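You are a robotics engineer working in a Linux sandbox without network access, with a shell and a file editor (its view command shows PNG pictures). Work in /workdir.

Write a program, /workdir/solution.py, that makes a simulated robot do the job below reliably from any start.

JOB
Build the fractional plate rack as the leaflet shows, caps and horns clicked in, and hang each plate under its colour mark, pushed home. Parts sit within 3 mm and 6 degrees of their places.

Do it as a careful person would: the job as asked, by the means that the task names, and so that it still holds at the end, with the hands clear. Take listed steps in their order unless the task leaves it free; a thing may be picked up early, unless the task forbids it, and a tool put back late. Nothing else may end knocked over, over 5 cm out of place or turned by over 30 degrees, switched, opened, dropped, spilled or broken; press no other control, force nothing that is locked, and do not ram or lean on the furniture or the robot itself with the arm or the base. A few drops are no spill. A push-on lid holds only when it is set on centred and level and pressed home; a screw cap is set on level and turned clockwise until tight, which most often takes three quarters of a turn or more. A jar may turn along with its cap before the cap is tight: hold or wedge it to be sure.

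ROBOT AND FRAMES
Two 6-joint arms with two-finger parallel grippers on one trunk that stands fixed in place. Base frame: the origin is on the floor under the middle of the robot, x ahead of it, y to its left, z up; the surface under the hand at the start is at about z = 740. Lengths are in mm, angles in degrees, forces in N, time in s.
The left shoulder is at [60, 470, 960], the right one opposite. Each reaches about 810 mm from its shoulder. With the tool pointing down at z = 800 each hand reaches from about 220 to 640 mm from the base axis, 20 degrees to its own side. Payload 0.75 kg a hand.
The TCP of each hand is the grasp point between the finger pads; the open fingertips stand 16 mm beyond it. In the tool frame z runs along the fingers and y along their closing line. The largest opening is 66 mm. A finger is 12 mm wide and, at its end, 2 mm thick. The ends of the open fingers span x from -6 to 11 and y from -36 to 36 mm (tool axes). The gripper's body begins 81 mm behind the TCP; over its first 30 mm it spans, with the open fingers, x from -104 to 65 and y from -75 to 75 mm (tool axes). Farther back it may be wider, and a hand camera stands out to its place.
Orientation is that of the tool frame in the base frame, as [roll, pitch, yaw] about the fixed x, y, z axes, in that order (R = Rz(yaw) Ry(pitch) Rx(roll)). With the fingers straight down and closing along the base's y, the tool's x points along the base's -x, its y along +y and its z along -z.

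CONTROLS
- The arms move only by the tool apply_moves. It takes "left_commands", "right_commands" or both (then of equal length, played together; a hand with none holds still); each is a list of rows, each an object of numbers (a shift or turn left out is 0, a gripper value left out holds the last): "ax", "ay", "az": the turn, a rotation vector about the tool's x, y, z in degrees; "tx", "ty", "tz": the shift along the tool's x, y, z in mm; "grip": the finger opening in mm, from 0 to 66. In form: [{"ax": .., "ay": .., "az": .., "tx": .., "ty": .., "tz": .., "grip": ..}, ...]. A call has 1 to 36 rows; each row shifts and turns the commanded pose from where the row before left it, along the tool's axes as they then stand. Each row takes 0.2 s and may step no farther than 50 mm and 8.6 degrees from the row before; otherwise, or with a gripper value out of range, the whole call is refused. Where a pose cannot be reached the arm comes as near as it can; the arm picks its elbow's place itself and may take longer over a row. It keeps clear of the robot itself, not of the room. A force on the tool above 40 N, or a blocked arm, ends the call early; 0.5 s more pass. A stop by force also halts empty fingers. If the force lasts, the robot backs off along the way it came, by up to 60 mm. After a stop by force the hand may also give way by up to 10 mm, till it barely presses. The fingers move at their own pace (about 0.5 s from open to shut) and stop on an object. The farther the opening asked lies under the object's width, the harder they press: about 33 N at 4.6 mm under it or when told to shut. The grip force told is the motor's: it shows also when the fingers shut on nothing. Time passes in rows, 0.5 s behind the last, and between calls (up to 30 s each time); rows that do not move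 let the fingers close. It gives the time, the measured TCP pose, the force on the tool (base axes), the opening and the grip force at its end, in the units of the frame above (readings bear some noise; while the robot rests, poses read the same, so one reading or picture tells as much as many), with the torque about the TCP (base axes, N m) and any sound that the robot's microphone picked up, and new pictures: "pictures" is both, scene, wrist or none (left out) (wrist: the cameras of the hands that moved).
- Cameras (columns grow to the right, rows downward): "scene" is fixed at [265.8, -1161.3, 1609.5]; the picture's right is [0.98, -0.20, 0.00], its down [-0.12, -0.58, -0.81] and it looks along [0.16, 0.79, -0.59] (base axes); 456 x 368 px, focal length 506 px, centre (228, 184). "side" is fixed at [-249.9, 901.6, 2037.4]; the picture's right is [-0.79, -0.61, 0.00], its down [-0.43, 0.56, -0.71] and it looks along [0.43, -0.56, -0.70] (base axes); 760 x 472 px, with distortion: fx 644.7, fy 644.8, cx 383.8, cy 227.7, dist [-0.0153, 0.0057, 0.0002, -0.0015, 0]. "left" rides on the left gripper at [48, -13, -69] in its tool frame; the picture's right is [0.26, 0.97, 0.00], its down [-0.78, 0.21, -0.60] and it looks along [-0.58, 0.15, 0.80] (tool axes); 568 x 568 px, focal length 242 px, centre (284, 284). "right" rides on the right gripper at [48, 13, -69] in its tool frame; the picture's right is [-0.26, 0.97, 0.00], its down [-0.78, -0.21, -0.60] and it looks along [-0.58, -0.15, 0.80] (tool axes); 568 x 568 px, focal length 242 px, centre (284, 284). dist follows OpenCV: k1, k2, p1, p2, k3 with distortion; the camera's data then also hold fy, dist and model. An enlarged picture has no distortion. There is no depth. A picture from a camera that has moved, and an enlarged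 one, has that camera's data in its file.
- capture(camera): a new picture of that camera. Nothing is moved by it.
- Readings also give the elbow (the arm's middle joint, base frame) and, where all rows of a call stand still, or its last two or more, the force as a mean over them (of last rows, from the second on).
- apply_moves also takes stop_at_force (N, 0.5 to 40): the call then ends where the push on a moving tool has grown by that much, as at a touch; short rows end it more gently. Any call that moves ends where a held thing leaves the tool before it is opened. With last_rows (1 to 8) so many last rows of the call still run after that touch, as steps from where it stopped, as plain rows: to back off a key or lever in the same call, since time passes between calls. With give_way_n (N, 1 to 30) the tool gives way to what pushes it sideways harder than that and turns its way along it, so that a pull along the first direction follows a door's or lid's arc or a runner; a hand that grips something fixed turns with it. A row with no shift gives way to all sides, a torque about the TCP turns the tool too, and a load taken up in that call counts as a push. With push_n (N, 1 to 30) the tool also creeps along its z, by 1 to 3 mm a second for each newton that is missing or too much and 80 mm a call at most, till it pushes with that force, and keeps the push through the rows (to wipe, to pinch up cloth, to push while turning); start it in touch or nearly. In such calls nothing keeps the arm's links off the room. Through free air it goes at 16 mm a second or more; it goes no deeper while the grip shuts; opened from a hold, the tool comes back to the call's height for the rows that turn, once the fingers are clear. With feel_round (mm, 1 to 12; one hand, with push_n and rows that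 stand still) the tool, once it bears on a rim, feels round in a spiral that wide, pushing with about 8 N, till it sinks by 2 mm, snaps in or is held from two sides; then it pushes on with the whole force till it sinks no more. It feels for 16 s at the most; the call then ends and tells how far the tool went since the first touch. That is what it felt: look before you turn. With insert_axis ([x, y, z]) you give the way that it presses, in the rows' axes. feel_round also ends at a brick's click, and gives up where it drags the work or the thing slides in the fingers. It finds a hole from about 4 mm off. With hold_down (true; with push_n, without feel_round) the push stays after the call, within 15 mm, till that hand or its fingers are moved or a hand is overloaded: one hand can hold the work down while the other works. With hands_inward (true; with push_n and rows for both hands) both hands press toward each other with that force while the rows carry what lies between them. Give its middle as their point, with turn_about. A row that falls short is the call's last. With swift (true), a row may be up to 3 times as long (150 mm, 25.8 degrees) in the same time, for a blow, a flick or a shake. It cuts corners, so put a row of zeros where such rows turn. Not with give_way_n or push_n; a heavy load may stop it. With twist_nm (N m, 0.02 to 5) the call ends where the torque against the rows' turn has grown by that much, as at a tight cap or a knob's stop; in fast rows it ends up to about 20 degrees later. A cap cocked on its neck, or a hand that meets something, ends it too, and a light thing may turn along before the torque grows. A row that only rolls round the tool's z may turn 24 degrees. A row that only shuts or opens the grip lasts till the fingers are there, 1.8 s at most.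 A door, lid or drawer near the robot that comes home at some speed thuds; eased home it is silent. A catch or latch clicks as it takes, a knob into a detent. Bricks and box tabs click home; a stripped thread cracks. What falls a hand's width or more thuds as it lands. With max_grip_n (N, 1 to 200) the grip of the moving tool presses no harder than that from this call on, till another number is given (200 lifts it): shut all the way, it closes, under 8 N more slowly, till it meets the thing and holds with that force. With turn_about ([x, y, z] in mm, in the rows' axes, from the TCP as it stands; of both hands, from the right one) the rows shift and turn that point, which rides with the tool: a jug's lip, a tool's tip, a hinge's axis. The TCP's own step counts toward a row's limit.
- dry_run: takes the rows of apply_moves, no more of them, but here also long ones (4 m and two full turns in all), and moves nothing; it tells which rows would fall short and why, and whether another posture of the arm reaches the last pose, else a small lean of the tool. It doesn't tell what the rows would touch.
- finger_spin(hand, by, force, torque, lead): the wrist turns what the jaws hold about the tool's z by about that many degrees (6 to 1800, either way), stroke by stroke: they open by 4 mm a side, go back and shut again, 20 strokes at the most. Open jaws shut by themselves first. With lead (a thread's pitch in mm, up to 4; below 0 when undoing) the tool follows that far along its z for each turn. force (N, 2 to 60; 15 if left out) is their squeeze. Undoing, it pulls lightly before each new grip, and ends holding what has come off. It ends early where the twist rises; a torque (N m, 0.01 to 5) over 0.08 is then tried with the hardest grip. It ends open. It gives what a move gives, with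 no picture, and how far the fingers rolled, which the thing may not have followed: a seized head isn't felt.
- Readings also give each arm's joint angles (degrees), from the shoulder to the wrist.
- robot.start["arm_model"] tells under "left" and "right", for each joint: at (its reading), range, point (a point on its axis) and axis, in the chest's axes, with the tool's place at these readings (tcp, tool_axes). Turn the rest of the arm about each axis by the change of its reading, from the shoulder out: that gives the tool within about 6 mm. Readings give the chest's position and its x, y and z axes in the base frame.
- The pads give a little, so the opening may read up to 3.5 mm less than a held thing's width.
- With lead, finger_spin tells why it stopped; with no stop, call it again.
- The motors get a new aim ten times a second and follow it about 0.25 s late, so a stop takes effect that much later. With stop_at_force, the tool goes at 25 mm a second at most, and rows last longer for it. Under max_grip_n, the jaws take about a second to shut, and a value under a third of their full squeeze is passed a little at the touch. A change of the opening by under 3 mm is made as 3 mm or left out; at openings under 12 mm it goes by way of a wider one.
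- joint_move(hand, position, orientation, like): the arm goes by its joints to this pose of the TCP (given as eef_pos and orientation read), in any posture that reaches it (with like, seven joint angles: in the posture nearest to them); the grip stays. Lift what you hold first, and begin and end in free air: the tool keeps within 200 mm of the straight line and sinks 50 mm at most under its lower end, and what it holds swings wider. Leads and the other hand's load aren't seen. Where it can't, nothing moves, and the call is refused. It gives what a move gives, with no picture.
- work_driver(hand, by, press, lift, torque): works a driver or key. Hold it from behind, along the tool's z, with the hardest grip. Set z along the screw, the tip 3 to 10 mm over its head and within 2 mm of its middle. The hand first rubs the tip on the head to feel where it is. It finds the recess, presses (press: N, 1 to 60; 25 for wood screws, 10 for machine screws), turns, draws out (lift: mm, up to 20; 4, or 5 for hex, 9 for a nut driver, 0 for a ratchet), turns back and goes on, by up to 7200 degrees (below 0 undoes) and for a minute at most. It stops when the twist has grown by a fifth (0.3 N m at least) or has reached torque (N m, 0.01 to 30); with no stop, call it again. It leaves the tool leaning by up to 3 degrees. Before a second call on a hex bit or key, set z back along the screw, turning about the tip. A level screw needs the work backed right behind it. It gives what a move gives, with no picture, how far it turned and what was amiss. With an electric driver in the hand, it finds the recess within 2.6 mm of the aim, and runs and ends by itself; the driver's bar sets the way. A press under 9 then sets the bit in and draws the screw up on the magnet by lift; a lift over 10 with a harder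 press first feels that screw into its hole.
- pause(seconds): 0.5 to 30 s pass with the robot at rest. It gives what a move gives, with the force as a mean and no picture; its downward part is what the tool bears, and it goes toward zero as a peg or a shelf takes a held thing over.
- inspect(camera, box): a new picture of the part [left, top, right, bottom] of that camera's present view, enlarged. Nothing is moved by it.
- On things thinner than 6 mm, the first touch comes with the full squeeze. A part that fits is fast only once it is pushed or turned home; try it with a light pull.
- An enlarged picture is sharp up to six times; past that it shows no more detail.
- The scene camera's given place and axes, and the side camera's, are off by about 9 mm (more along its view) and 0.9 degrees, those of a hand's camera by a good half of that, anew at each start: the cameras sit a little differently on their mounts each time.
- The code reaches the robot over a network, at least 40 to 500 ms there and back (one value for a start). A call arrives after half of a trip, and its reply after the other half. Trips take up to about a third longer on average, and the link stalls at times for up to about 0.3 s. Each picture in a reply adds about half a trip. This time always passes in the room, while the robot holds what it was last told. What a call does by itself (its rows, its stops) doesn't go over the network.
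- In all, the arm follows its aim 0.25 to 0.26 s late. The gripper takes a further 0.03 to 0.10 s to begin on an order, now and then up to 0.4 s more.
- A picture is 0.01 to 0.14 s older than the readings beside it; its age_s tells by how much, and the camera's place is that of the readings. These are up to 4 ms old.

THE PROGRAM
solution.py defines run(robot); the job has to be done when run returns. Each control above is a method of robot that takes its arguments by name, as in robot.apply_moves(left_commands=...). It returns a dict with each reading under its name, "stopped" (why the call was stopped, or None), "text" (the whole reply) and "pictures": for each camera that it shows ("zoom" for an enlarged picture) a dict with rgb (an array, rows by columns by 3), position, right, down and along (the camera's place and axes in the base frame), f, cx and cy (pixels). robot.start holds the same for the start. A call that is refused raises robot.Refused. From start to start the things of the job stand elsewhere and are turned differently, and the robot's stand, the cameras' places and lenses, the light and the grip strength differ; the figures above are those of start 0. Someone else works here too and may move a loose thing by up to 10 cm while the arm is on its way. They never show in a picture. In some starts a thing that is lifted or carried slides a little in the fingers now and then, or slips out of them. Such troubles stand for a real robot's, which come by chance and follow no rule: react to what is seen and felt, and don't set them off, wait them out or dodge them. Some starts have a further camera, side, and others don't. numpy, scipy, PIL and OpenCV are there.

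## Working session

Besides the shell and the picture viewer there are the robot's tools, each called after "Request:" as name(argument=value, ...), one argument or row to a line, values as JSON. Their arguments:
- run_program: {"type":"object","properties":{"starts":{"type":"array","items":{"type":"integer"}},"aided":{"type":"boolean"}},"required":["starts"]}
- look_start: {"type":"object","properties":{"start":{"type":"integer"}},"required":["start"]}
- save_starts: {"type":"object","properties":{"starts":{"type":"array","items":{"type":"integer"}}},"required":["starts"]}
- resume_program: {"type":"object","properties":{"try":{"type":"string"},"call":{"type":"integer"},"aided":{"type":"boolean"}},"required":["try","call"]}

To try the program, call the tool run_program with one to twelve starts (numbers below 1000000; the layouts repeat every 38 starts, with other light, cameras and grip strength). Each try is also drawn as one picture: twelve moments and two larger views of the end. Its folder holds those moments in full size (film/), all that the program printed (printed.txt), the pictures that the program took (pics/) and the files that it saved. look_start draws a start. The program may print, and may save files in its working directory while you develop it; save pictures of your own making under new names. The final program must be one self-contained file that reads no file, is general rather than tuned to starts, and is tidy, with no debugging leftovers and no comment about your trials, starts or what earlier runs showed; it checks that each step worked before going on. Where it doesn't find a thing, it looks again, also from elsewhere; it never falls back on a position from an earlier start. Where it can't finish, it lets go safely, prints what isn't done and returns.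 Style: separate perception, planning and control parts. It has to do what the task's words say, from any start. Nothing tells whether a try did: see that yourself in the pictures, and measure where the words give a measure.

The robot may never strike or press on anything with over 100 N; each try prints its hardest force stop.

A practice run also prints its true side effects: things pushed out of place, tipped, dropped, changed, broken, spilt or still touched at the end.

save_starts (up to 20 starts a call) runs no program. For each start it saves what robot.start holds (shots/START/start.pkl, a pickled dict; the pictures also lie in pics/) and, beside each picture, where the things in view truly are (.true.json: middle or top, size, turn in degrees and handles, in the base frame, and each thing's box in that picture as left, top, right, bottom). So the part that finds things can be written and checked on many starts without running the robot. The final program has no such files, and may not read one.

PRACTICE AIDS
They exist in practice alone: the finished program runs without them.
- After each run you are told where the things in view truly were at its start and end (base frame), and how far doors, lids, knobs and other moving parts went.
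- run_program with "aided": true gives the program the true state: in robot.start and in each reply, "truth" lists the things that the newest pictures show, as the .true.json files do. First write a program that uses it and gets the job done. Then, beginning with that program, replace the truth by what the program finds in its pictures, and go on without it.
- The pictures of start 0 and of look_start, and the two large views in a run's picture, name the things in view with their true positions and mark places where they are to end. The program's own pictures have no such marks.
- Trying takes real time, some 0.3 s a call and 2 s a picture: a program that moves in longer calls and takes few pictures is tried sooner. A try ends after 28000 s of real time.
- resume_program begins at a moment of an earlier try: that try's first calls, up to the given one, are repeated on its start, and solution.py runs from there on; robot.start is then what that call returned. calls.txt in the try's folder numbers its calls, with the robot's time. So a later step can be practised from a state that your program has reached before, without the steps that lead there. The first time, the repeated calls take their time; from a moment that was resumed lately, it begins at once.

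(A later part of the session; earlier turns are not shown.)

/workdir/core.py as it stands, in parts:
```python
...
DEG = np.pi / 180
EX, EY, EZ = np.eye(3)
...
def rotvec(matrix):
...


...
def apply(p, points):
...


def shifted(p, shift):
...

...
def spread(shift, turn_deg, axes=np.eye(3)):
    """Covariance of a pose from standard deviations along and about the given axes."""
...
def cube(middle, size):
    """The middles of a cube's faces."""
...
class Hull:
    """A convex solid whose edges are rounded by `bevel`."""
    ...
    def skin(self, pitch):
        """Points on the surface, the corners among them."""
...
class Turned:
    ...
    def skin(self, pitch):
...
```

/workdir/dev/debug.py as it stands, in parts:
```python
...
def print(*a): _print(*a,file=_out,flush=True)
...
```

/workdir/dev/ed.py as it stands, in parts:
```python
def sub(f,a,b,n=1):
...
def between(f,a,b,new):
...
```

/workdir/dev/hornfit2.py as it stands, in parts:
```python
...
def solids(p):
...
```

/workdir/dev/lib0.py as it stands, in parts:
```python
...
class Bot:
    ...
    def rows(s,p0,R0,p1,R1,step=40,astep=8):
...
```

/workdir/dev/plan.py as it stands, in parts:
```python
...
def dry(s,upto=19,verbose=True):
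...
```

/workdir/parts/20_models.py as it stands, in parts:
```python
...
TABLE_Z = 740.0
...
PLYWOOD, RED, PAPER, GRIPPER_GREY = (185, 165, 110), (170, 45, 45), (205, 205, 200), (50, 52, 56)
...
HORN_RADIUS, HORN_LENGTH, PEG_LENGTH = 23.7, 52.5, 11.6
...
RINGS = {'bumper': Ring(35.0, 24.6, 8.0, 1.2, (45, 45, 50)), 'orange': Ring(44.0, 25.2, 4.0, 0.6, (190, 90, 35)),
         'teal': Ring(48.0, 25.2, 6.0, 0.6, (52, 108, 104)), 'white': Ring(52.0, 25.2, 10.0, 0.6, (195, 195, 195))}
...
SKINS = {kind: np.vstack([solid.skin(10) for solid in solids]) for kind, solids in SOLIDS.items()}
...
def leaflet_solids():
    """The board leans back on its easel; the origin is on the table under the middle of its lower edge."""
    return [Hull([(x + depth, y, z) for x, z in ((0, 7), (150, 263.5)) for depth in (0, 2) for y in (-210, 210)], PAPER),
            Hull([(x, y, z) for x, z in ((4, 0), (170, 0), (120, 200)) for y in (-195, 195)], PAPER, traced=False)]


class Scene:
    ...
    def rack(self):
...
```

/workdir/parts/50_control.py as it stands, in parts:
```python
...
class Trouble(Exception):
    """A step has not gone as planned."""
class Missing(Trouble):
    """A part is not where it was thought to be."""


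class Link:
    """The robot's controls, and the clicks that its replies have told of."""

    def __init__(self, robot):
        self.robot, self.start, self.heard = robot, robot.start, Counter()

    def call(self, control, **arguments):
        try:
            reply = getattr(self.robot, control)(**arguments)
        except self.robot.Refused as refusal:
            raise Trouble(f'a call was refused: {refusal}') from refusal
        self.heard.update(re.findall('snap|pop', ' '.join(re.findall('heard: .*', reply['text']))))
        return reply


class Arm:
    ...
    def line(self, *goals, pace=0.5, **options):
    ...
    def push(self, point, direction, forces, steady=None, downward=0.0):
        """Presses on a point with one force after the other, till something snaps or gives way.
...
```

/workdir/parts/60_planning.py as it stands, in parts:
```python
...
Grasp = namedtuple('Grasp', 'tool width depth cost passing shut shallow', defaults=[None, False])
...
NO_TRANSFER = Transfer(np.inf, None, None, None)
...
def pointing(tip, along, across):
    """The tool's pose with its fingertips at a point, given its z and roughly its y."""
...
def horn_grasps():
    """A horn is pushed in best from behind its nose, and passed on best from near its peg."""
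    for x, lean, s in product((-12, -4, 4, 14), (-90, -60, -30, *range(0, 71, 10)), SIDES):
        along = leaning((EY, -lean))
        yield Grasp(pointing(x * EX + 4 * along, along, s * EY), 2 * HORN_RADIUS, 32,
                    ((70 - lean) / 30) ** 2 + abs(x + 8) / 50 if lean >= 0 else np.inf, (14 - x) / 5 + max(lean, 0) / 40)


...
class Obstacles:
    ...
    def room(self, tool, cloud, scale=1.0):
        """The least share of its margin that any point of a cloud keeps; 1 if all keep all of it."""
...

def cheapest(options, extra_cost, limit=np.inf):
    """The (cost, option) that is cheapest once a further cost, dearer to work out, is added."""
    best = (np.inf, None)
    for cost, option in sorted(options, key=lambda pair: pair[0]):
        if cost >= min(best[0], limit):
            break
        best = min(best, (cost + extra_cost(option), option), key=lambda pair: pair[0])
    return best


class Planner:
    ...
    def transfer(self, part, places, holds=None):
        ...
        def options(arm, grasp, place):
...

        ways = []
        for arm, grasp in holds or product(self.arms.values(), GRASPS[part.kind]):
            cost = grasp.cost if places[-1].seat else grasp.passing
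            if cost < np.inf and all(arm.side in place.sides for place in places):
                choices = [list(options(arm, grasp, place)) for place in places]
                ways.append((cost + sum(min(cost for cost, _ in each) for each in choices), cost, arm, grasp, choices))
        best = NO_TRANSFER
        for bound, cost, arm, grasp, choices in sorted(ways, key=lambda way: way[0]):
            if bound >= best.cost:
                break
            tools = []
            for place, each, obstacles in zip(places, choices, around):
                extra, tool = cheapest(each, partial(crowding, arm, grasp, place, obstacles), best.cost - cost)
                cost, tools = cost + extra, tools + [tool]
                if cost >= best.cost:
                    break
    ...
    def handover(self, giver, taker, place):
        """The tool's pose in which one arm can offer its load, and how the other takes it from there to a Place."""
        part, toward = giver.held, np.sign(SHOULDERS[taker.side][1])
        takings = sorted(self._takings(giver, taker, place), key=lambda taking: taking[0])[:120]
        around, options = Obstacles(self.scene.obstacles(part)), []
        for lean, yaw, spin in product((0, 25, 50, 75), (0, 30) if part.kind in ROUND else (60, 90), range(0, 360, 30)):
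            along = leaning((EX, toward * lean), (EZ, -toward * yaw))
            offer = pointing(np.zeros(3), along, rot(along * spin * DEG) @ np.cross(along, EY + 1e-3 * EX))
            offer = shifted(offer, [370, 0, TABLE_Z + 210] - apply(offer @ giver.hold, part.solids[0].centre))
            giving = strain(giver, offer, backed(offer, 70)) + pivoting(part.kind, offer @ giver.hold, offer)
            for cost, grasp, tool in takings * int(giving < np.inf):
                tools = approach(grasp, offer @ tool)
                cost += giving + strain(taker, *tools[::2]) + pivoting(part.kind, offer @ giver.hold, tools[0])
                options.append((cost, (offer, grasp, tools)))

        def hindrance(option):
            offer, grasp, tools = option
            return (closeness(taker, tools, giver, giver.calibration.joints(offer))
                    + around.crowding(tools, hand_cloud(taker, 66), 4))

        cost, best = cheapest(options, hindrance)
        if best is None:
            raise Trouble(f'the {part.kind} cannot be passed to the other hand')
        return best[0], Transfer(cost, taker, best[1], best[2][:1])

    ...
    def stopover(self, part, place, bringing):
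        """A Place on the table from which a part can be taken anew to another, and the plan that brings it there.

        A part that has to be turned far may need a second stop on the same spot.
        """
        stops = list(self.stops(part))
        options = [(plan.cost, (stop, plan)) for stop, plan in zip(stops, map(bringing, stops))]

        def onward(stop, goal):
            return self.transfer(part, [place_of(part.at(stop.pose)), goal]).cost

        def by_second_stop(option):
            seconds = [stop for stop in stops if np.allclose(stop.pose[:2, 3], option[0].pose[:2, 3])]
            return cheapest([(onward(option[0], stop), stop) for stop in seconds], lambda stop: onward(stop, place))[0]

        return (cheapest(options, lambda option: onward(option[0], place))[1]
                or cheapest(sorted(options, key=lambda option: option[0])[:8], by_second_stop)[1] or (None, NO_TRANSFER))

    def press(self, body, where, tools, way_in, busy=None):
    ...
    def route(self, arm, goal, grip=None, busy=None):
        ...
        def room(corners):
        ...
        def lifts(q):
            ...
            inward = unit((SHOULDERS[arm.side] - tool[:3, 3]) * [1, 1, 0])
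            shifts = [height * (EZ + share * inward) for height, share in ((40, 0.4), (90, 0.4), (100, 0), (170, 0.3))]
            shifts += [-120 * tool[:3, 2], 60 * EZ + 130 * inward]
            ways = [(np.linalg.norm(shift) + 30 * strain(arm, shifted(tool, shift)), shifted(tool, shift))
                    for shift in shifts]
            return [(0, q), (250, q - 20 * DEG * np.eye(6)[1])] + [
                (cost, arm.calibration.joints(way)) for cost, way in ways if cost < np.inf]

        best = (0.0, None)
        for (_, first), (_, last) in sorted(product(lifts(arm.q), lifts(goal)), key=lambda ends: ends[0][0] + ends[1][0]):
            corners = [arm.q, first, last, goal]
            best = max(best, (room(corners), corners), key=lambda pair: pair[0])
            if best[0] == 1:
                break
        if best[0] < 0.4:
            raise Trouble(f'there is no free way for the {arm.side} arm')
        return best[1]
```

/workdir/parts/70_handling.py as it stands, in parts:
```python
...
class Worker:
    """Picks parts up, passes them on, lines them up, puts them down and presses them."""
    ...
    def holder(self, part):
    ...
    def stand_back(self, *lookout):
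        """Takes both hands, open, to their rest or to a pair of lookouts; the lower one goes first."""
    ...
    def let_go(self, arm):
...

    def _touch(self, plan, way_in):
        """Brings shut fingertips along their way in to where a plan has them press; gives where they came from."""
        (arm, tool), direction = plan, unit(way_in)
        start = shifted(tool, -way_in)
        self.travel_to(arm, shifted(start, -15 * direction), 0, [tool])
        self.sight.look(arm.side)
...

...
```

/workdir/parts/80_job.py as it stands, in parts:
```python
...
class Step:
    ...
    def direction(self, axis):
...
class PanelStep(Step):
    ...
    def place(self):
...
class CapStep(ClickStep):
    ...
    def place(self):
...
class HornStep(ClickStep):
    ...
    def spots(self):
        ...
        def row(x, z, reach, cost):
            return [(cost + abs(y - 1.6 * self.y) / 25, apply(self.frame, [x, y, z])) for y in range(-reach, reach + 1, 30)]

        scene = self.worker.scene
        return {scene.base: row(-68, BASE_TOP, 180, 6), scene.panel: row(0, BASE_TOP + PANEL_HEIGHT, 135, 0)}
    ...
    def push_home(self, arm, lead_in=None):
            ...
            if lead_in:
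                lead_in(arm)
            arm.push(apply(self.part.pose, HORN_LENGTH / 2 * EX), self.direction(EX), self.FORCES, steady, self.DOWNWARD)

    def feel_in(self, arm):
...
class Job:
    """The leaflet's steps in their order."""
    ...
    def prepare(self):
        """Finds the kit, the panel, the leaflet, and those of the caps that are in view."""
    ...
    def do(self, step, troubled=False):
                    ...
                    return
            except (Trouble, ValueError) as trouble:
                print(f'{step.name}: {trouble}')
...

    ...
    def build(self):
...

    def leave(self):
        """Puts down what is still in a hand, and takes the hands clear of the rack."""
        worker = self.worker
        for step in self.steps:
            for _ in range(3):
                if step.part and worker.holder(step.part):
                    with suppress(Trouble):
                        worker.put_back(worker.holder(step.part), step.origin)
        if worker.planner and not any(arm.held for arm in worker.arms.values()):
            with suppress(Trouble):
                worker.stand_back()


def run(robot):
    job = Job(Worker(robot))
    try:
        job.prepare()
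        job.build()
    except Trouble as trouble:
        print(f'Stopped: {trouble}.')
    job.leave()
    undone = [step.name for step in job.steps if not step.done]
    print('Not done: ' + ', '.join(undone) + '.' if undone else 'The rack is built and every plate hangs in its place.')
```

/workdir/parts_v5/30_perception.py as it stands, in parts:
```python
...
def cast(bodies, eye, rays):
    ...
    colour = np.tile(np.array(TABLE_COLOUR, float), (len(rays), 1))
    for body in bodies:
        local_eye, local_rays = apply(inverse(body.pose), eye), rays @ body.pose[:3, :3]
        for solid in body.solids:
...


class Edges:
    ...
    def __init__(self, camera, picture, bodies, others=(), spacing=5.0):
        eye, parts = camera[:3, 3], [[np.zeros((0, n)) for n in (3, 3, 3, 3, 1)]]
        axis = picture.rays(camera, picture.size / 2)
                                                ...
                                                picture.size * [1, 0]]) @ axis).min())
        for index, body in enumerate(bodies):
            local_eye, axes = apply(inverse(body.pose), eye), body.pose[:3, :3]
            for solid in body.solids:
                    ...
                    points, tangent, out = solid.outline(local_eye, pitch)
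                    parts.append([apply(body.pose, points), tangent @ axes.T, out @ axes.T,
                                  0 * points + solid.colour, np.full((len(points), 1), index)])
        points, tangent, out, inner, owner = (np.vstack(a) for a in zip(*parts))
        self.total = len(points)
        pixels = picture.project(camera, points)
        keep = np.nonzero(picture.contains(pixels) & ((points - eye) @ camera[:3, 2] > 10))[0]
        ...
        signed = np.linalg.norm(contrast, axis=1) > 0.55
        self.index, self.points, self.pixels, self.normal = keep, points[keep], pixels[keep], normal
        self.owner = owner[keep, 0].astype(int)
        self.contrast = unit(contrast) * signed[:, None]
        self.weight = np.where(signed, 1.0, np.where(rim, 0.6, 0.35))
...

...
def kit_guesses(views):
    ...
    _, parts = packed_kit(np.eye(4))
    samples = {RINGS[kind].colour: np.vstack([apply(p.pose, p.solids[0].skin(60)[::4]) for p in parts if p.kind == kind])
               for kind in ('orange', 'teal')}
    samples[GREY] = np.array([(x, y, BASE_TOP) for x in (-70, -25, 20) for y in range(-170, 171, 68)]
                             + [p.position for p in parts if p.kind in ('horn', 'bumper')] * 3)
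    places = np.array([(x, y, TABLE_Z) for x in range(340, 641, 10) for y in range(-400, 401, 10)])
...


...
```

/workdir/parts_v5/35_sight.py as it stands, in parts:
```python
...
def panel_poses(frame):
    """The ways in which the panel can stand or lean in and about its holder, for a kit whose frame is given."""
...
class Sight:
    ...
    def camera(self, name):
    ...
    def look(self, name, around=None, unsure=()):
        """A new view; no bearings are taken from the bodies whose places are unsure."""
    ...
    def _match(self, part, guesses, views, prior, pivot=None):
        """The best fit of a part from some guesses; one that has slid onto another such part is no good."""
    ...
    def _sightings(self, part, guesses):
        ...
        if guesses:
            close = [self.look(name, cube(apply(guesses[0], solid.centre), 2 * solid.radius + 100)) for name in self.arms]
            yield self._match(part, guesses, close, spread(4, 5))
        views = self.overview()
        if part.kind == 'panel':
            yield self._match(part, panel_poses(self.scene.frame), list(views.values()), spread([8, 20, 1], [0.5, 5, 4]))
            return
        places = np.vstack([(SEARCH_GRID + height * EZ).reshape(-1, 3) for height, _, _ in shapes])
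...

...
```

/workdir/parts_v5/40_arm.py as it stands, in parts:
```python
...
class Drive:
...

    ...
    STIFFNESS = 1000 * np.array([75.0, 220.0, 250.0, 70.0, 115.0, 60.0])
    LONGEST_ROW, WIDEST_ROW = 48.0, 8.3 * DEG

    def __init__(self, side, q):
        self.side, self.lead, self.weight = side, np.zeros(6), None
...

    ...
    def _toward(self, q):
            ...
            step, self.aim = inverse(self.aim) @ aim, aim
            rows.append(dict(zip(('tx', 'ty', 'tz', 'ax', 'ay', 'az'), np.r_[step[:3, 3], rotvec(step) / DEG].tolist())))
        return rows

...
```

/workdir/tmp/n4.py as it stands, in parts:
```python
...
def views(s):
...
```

```bash
cd /workdir && cat > tmp/e1.py <<'EOF'
from ed import *
sub('parts/20_models.py', """    return [Hull([(x + depth, y, z) for x, z in ((0, 7), (150, 263.5)) for depth in (0, 2) for y in (-210, 210)], PAPER),
            Hull([(x, y, z) for x, z in ((4, 0), (170, 0), (120, 200)) for y in (-195, 195)], PAPER, traced=False)]
""", """    board = [(x + depth, y, z) for x, z in ((0, 7), (150, 263.5)) for depth in (0, 2) for y in (-210, 210)]
    easel = [(x, y, z) for x, z in ((4, 0), (170, 0), (120, 200)) for y in (-195, 195)]
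    return [Hull(board, PAPER), Hull(easel, PAPER, traced=False)]
""")
sub('parts/30_perception.py', """    samples = {RINGS[kind].colour: np.vstack([apply(p.pose, p.solids[0].skin(60)[::4]) for p in parts if p.kind == kind])
               for kind in ('orange', 'teal')}
""", """    samples = {RINGS[kind].colour: np.vstack([apply(part.pose, part.solids[0].skin(60)[::4])
                                              for part in parts if part.kind == kind]) for kind in ('orange', 'teal')}
""")
sub('parts/30_perception.py', "[p.position for p in parts if p.kind in ('horn', 'bumper')]", "[part.position for part in parts if part.kind in ('horn', 'bumper')]")
sub('parts/30_perception.py', "        self.total = len(points)\n", "")
sub('parts/30_perception.py', """        self.index, self.points, self.pixels, self.normal = keep, points[keep], pixels[keep], normal
        self.owner = owner[keep, 0].astype(int)
""", """        self.points, self.pixels, self.normal = points[keep], pixels[keep], normal
""")
sub('parts/30_perception.py', """        eye, parts = camera[:3, 3], [[np.zeros((0, n)) for n in (3, 3, 3, 3, 1)]]""", """        eye, parts = camera[:3, 3], [[np.zeros((0, 3))] * 4]""")
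sub('parts/30_perception.py', "        for index, body in enumerate(bodies):\n            local_eye, axes", "        for body in bodies:\n            local_eye, axes")
sub('parts/30_perception.py', """                    parts.append([apply(body.pose, points), tangent @ axes.T, out @ axes.T,
                                  0 * points + solid.colour, np.full((len(points), 1), index)])
        points, tangent, out, inner, owner = (""", """                    parts.append([apply(body.pose, points), tangent @ axes.T, out @ axes.T, 0 * points + solid.colour])
        points, tangent, out, inner = (""")
sub('parts/35_sight.py', """            close = [self.look(name, cube(apply(guesses[0], solid.centre), 2 * solid.radius + 100)) for name in self.arms]
            yield self._match(part, guesses, close, spread(4, 5))
""", """            around = cube(apply(guesses[0], solid.centre), 2 * solid.radius + 100)
            yield self._match(part, guesses, [self.look(name, around) for name in self.arms], spread(4, 5))
""")
sub('parts/35_sight.py', """            yield self._match(part, panel_poses(self.scene.frame), list(views.values()), spread([8, 20, 1], [0.5, 5, 4]))
""", """            prior = spread([8, 20, 1], [0.5, 5, 4])
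            yield self._match(part, panel_poses(self.scene.frame), list(views.values()), prior)
""")
sub('parts/40_arm.py', """            rows.append(dict(zip(('tx', 'ty', 'tz', 'ax', 'ay', 'az'), np.r_[step[:3, 3], rotvec(step) / DEG].tolist())))
""", """            rows.append(dict(zip(self.KEYS, np.r_[step[:3, 3], rotvec(step) / DEG].tolist())))
""")
sub('parts/40_arm.py', "    LONGEST_ROW, WIDEST_ROW = 48.0, 8.3 * DEG\n", "    LONGEST_ROW, WIDEST_ROW = 48.0, 8.3 * DEG\n    KEYS = ('tx', 'ty', 'tz', 'ax', 'ay', 'az')\n")
sub('parts/60_planning.py', """        yield Grasp(pointing(x * EX + 4 * along, along, s * EY), 2 * HORN_RADIUS, 32,
                    ((70 - lean) / 30) ** 2 + abs(x + 8) / 50 if lean >= 0 else np.inf, (14 - x) / 5 + max(lean, 0) / 40)
""", """        cost = ((70 - lean) / 30) ** 2 + abs(x + 8) / 50 if lean >= 0 else np.inf
        passing = (14 - x) / 5 + max(lean, 0) / 40
        yield Grasp(pointing(x * EX + 4 * along, along, s * EY), 2 * HORN_RADIUS, 32, cost, passing)
""")
sub('parts/60_planning.py', """        return (cheapest(options, lambda option: onward(option[0], place))[1]
                or cheapest(sorted(options, key=lambda option: option[0])[:8], by_second_stop)[1] or (None, NO_TRANSFER))
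""", """        return (cheapest(options, lambda option: onward(option[0], place))[1]
                or cheapest(options[:8], by_second_stop)[1] or (None, NO_TRANSFER))
""")
sub('parts/60_planning.py', """        options = [(plan.cost, (stop, plan)) for stop, plan in zip(stops, map(bringing, stops))]
""", """        options = sorted(((plan.cost, (stop, plan)) for stop, plan in zip(stops, map(bringing, stops))), key=price)
""")
sub('parts/60_planning.py', """        best = (0.0, None)
        for (_, first), (_, last) in sorted(product(lifts(arm.q), lifts(goal)), key=lambda ends: ends[0][0] + ends[1][0]):
            corners = [arm.q, first, last, goal]
            best = max(best, (room(corners), corners), key=lambda pair: pair[0])
""", """        routes = [(up + down, [arm.q, first, last, goal])
                  for (up, first), (down, last) in product(lifts(arm.q), lifts(goal))]
        best = (0.0, None)
        for _, corners in sorted(routes, key=price):
            if (share := room(corners)) > best[0]:
                best = (share, corners)
""")
sub('parts/60_planning.py', """def cheapest(options, extra_cost, limit=np.inf):""", '''def price(option):
    """The cost of an option, which comes first in it."""
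    return option[0]


def cheapest(options, extra_cost, limit=np.inf):''')
sub('parts/60_planning.py', "key=lambda pair: pair[0])", "key=price)", 0)
sub('parts/60_planning.py', "key=lambda way: way[0])", "key=price)")
sub('parts/60_planning.py', "key=lambda taking: taking[0])", "key=price)")
sub('parts/70_handling.py', "key=lambda pair: pair[0])", "key=price)")
sub('parts/60_planning.py', "            offer, grasp, tools = option\n", "            offer, _, tools = option\n")
sub('parts/80_job.py', """            return [(cost + abs(y - 1.6 * self.y) / 25, apply(self.frame, [x, y, z])) for y in range(-reach, reach + 1, 30)]
""", """            return [(cost + abs(y - 1.6 * self.y) / 25, apply(self.frame, [x, y, z]))
                    for y in range(-reach, reach + 1, 30)]
""")
sub('parts/80_job.py', """            arm.push(apply(self.part.pose, HORN_LENGTH / 2 * EX), self.direction(EX), self.FORCES, steady, self.DOWNWARD)
""", """            shoulder = apply(self.part.pose, HORN_LENGTH / 2 * EX)
            arm.push(shoulder, self.direction(EX), self.FORCES, steady, self.DOWNWARD)
""")
sub('parts/70_handling.py', """    def _touch(self, plan, way_in):""", '''    def lay_down(self, arm):
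        """Lowers the load where it is till it rests on something, and lets go of it."""
        height = apply(arm.held.pose, SKINS[arm.held.kind])[:, 2].min() - TABLE_Z
        arm.line(shifted(arm.tool, -height * EZ), pace=0.2, touching=True, stop_at_force=self.LIGHT_TOUCH)
        self.let_go(arm)

    def _touch(self, plan, way_in):''')
between('parts/80_job.py', "    def leave(self):", None, '''    def leave(self):
        """Puts down what is still in a hand, and takes the hands clear of the rack."""
        worker = self.worker
        for step in self.steps:
            put_back = partial(worker.put_back, origin=step.origin)
            for put in (put_back, put_back, worker.lay_down):
                if step.part and worker.holder(step.part):
                    with suppress(*FAILURES):
                        put(worker.holder(step.part))
        if worker.planner and not any(arm.held for arm in worker.arms.values()):
            with suppress(*FAILURES):
                worker.stand_back()


def run(robot):
    job = Job(Worker(robot))
    try:
        job.prepare()
        job.build()
    except FAILURES as trouble:
        print(f'Stopped: {trouble}.')
    job.leave()
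    undone = ', '.join(step.name for step in job.steps if not step.done)
    print(f'Not done: {undone}.' if undone else 'The rack is built and every plate hangs in its place.')
''')
sub('parts/80_job.py', "except (Trouble, ValueError) as trouble:", "except FAILURES as trouble:")
sub('parts/50_control.py', '''class Link:''', '''# A fit or a plan that has nothing to work on ends in a ValueError.
FAILURES = (Trouble, ValueError)


class Link:''')
sub('parts/50_control.py', '''thought to be."""


# A fit''', '''thought to be."""


# A fit''')
EOF
./py tmp/e1.py; ./py dev/build.py final; ./py dev/unused.py; grep -n "Missing" parts/*.py | cut -c1-140; grep -n "\.owner\|\.index\b" parts/*.py dev/debug.py | head
```

```text
parts/50_control.py:11:class Missing(Trouble):
parts/50_control.py:74:                raise Missing(f'the {part.kind} has slipped from the fingers')
parts/70_handling.py:109:                raise Missing(f'the {part.kind} is no longer where it was')
parts/70_handling.py:120:            raise Missing(f'the fingers did not close on the {part.kind}')
parts/80_job.py:102:            raise Missing(f'the {self.kind} is not to be seen in its place')
parts/80_job.py:106:            raise Missing(f'the {self.kind} is not in its seat')
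dev/debug.py:129:    k=s.steps.index(step);log('=== STEP',k,step.name)
```

```bash
cd /workdir && cat > tmp/e1.py <<'EOF'
from ed import *
sub('parts/50_control.py', '''class Missing(Trouble):
    """A part is not where it was thought to be."""


''', '')
for f in ('50_control','70_handling','80_job'): sub(f'parts/{f}.py','raise Missing(','raise Trouble(',0)
EOF
./py tmp/e1.py; ./py dev/build.py final; ./py dev/unused.py; tail -14 parts/60_planning.py; head -16 parts/50_control.py; ./py tmp/t1.py | head -4; cat > tmp/t3.py <<'EOF'
from plan import *
dry(3,7)
EOF
timeout 500 ./py tmp/t3.py | cut -c1-200
```

```text
            return [(0, q), (250, q - 20 * DEG * np.eye(6)[1])] + [
                (cost, arm.calibration.joints(way)) for cost, way in ways if cost < np.inf]

        routes = [(up + down, [arm.q, first, last, goal])
                  for (up, first), (down, last) in product(lifts(arm.q), lifts(goal))]
        best = (0.0, None)
        for _, corners in sorted(routes, key=price):
            if (share := room(corners)) > best[0]:
                best = (share, corners)
            if best[0] == 1:
                break
        if best[0] < 0.4:
            raise Trouble(f'there is no free way for the {arm.side} arm')
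        return best[1]


# ======================================================================================
# Control: moving one arm and its fingers
# ======================================================================================

class Trouble(Exception):
    """A step has not gone as planned."""


# A fit or a plan that has nothing to work on ends in a ValueError.
FAILURES = (Trouble, ValueError)


class Link:
    """The robot's controls, and the clicks that its replies have told of."""
13.5 l w49 44,21,33,-36z0.6,-0.2,-0.7
[-38.18  63.98  35.15  17.74  41.84 -32.37]
1.7 r w12 77,68,72,-31z-0.4,0.8,-0.4
[-38.  64.  35.  18.  42. -32.] [653.  57. 842.]
  3 0 panel 3.6 r w12 37,26,65,-68z0.1,0.5,-0.9 80,31,45,-73z0.1,0.5,-0.9 0s
  3 1 cap 5.7 l w30 44,-15,24,20z0.2,-0.7,-0.7 85,-56,50,97z0.0,-0.7,-0.7 1s
  3 2 cap 0.5 r w30 140,7,34,16z-0.2,-0.0,-1.0 73,-9,76,-55z-0.0,-0.2,-1.0 0s
  3 3 horn 3.2 r w47 87,-12,34,28z0.3,0.0,-0.9 97,-21,39,55z0.3,0.0,-0.9 BRACE 7.9 [  4. -15. 114.] 51,-36,39,-28z0.2,-0.7,-0.7 gap50 3s
  3 4 horn 0.0 r w47 68,0,63,0z0.0,0.0,-1.0 HANDOVER 95,59,40,64z0.0,0.8,-0.6 [376. -16. 950.] > 2.8 l w47 97,-57,39,-25z0.0,-0.8,-0.6 > 1.6 l w47 77,74,64,-99z0.9,0.2,-0.5 BRACE 5.5 [  3. 137. 115.] 
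  3 5 horn 3.3 r w47 96,-7,29,16z0.3,0.0,-0.9 83,-13,39,59z0.3,0.2,-0.9 BRACE 3.7 [  3.  75. 113.] 66,-49,49,-8z0.0,-0.7,-0.7 gap57 3s
  3 6 bumper 0.3 r w8 117,25,51,60z0.0,0.3,-0.9 60,26,53,-57z0.0,0.5,-0.9 PRESS 0.3 l 75,46,49,5z0.6,0.0,-0.8 0s
```

```bash
cd /workdir && ./py dev/build.py final && cp -r parts parts_v6 && cp solution.py tmp/final_v6.py && wc solution.py && grep -nE "open\(|pickle|truth|import os|print\(" solution.py
```

```text
  2614  15572 129526 solution.py
2561:                print(f'{step.name}: {trouble}')
2611:        print(f'Stopped: {trouble}.')
2614:    print(f'Not done: {undone}.' if undone else 'The rack is built and every plate hangs in its place.')
```

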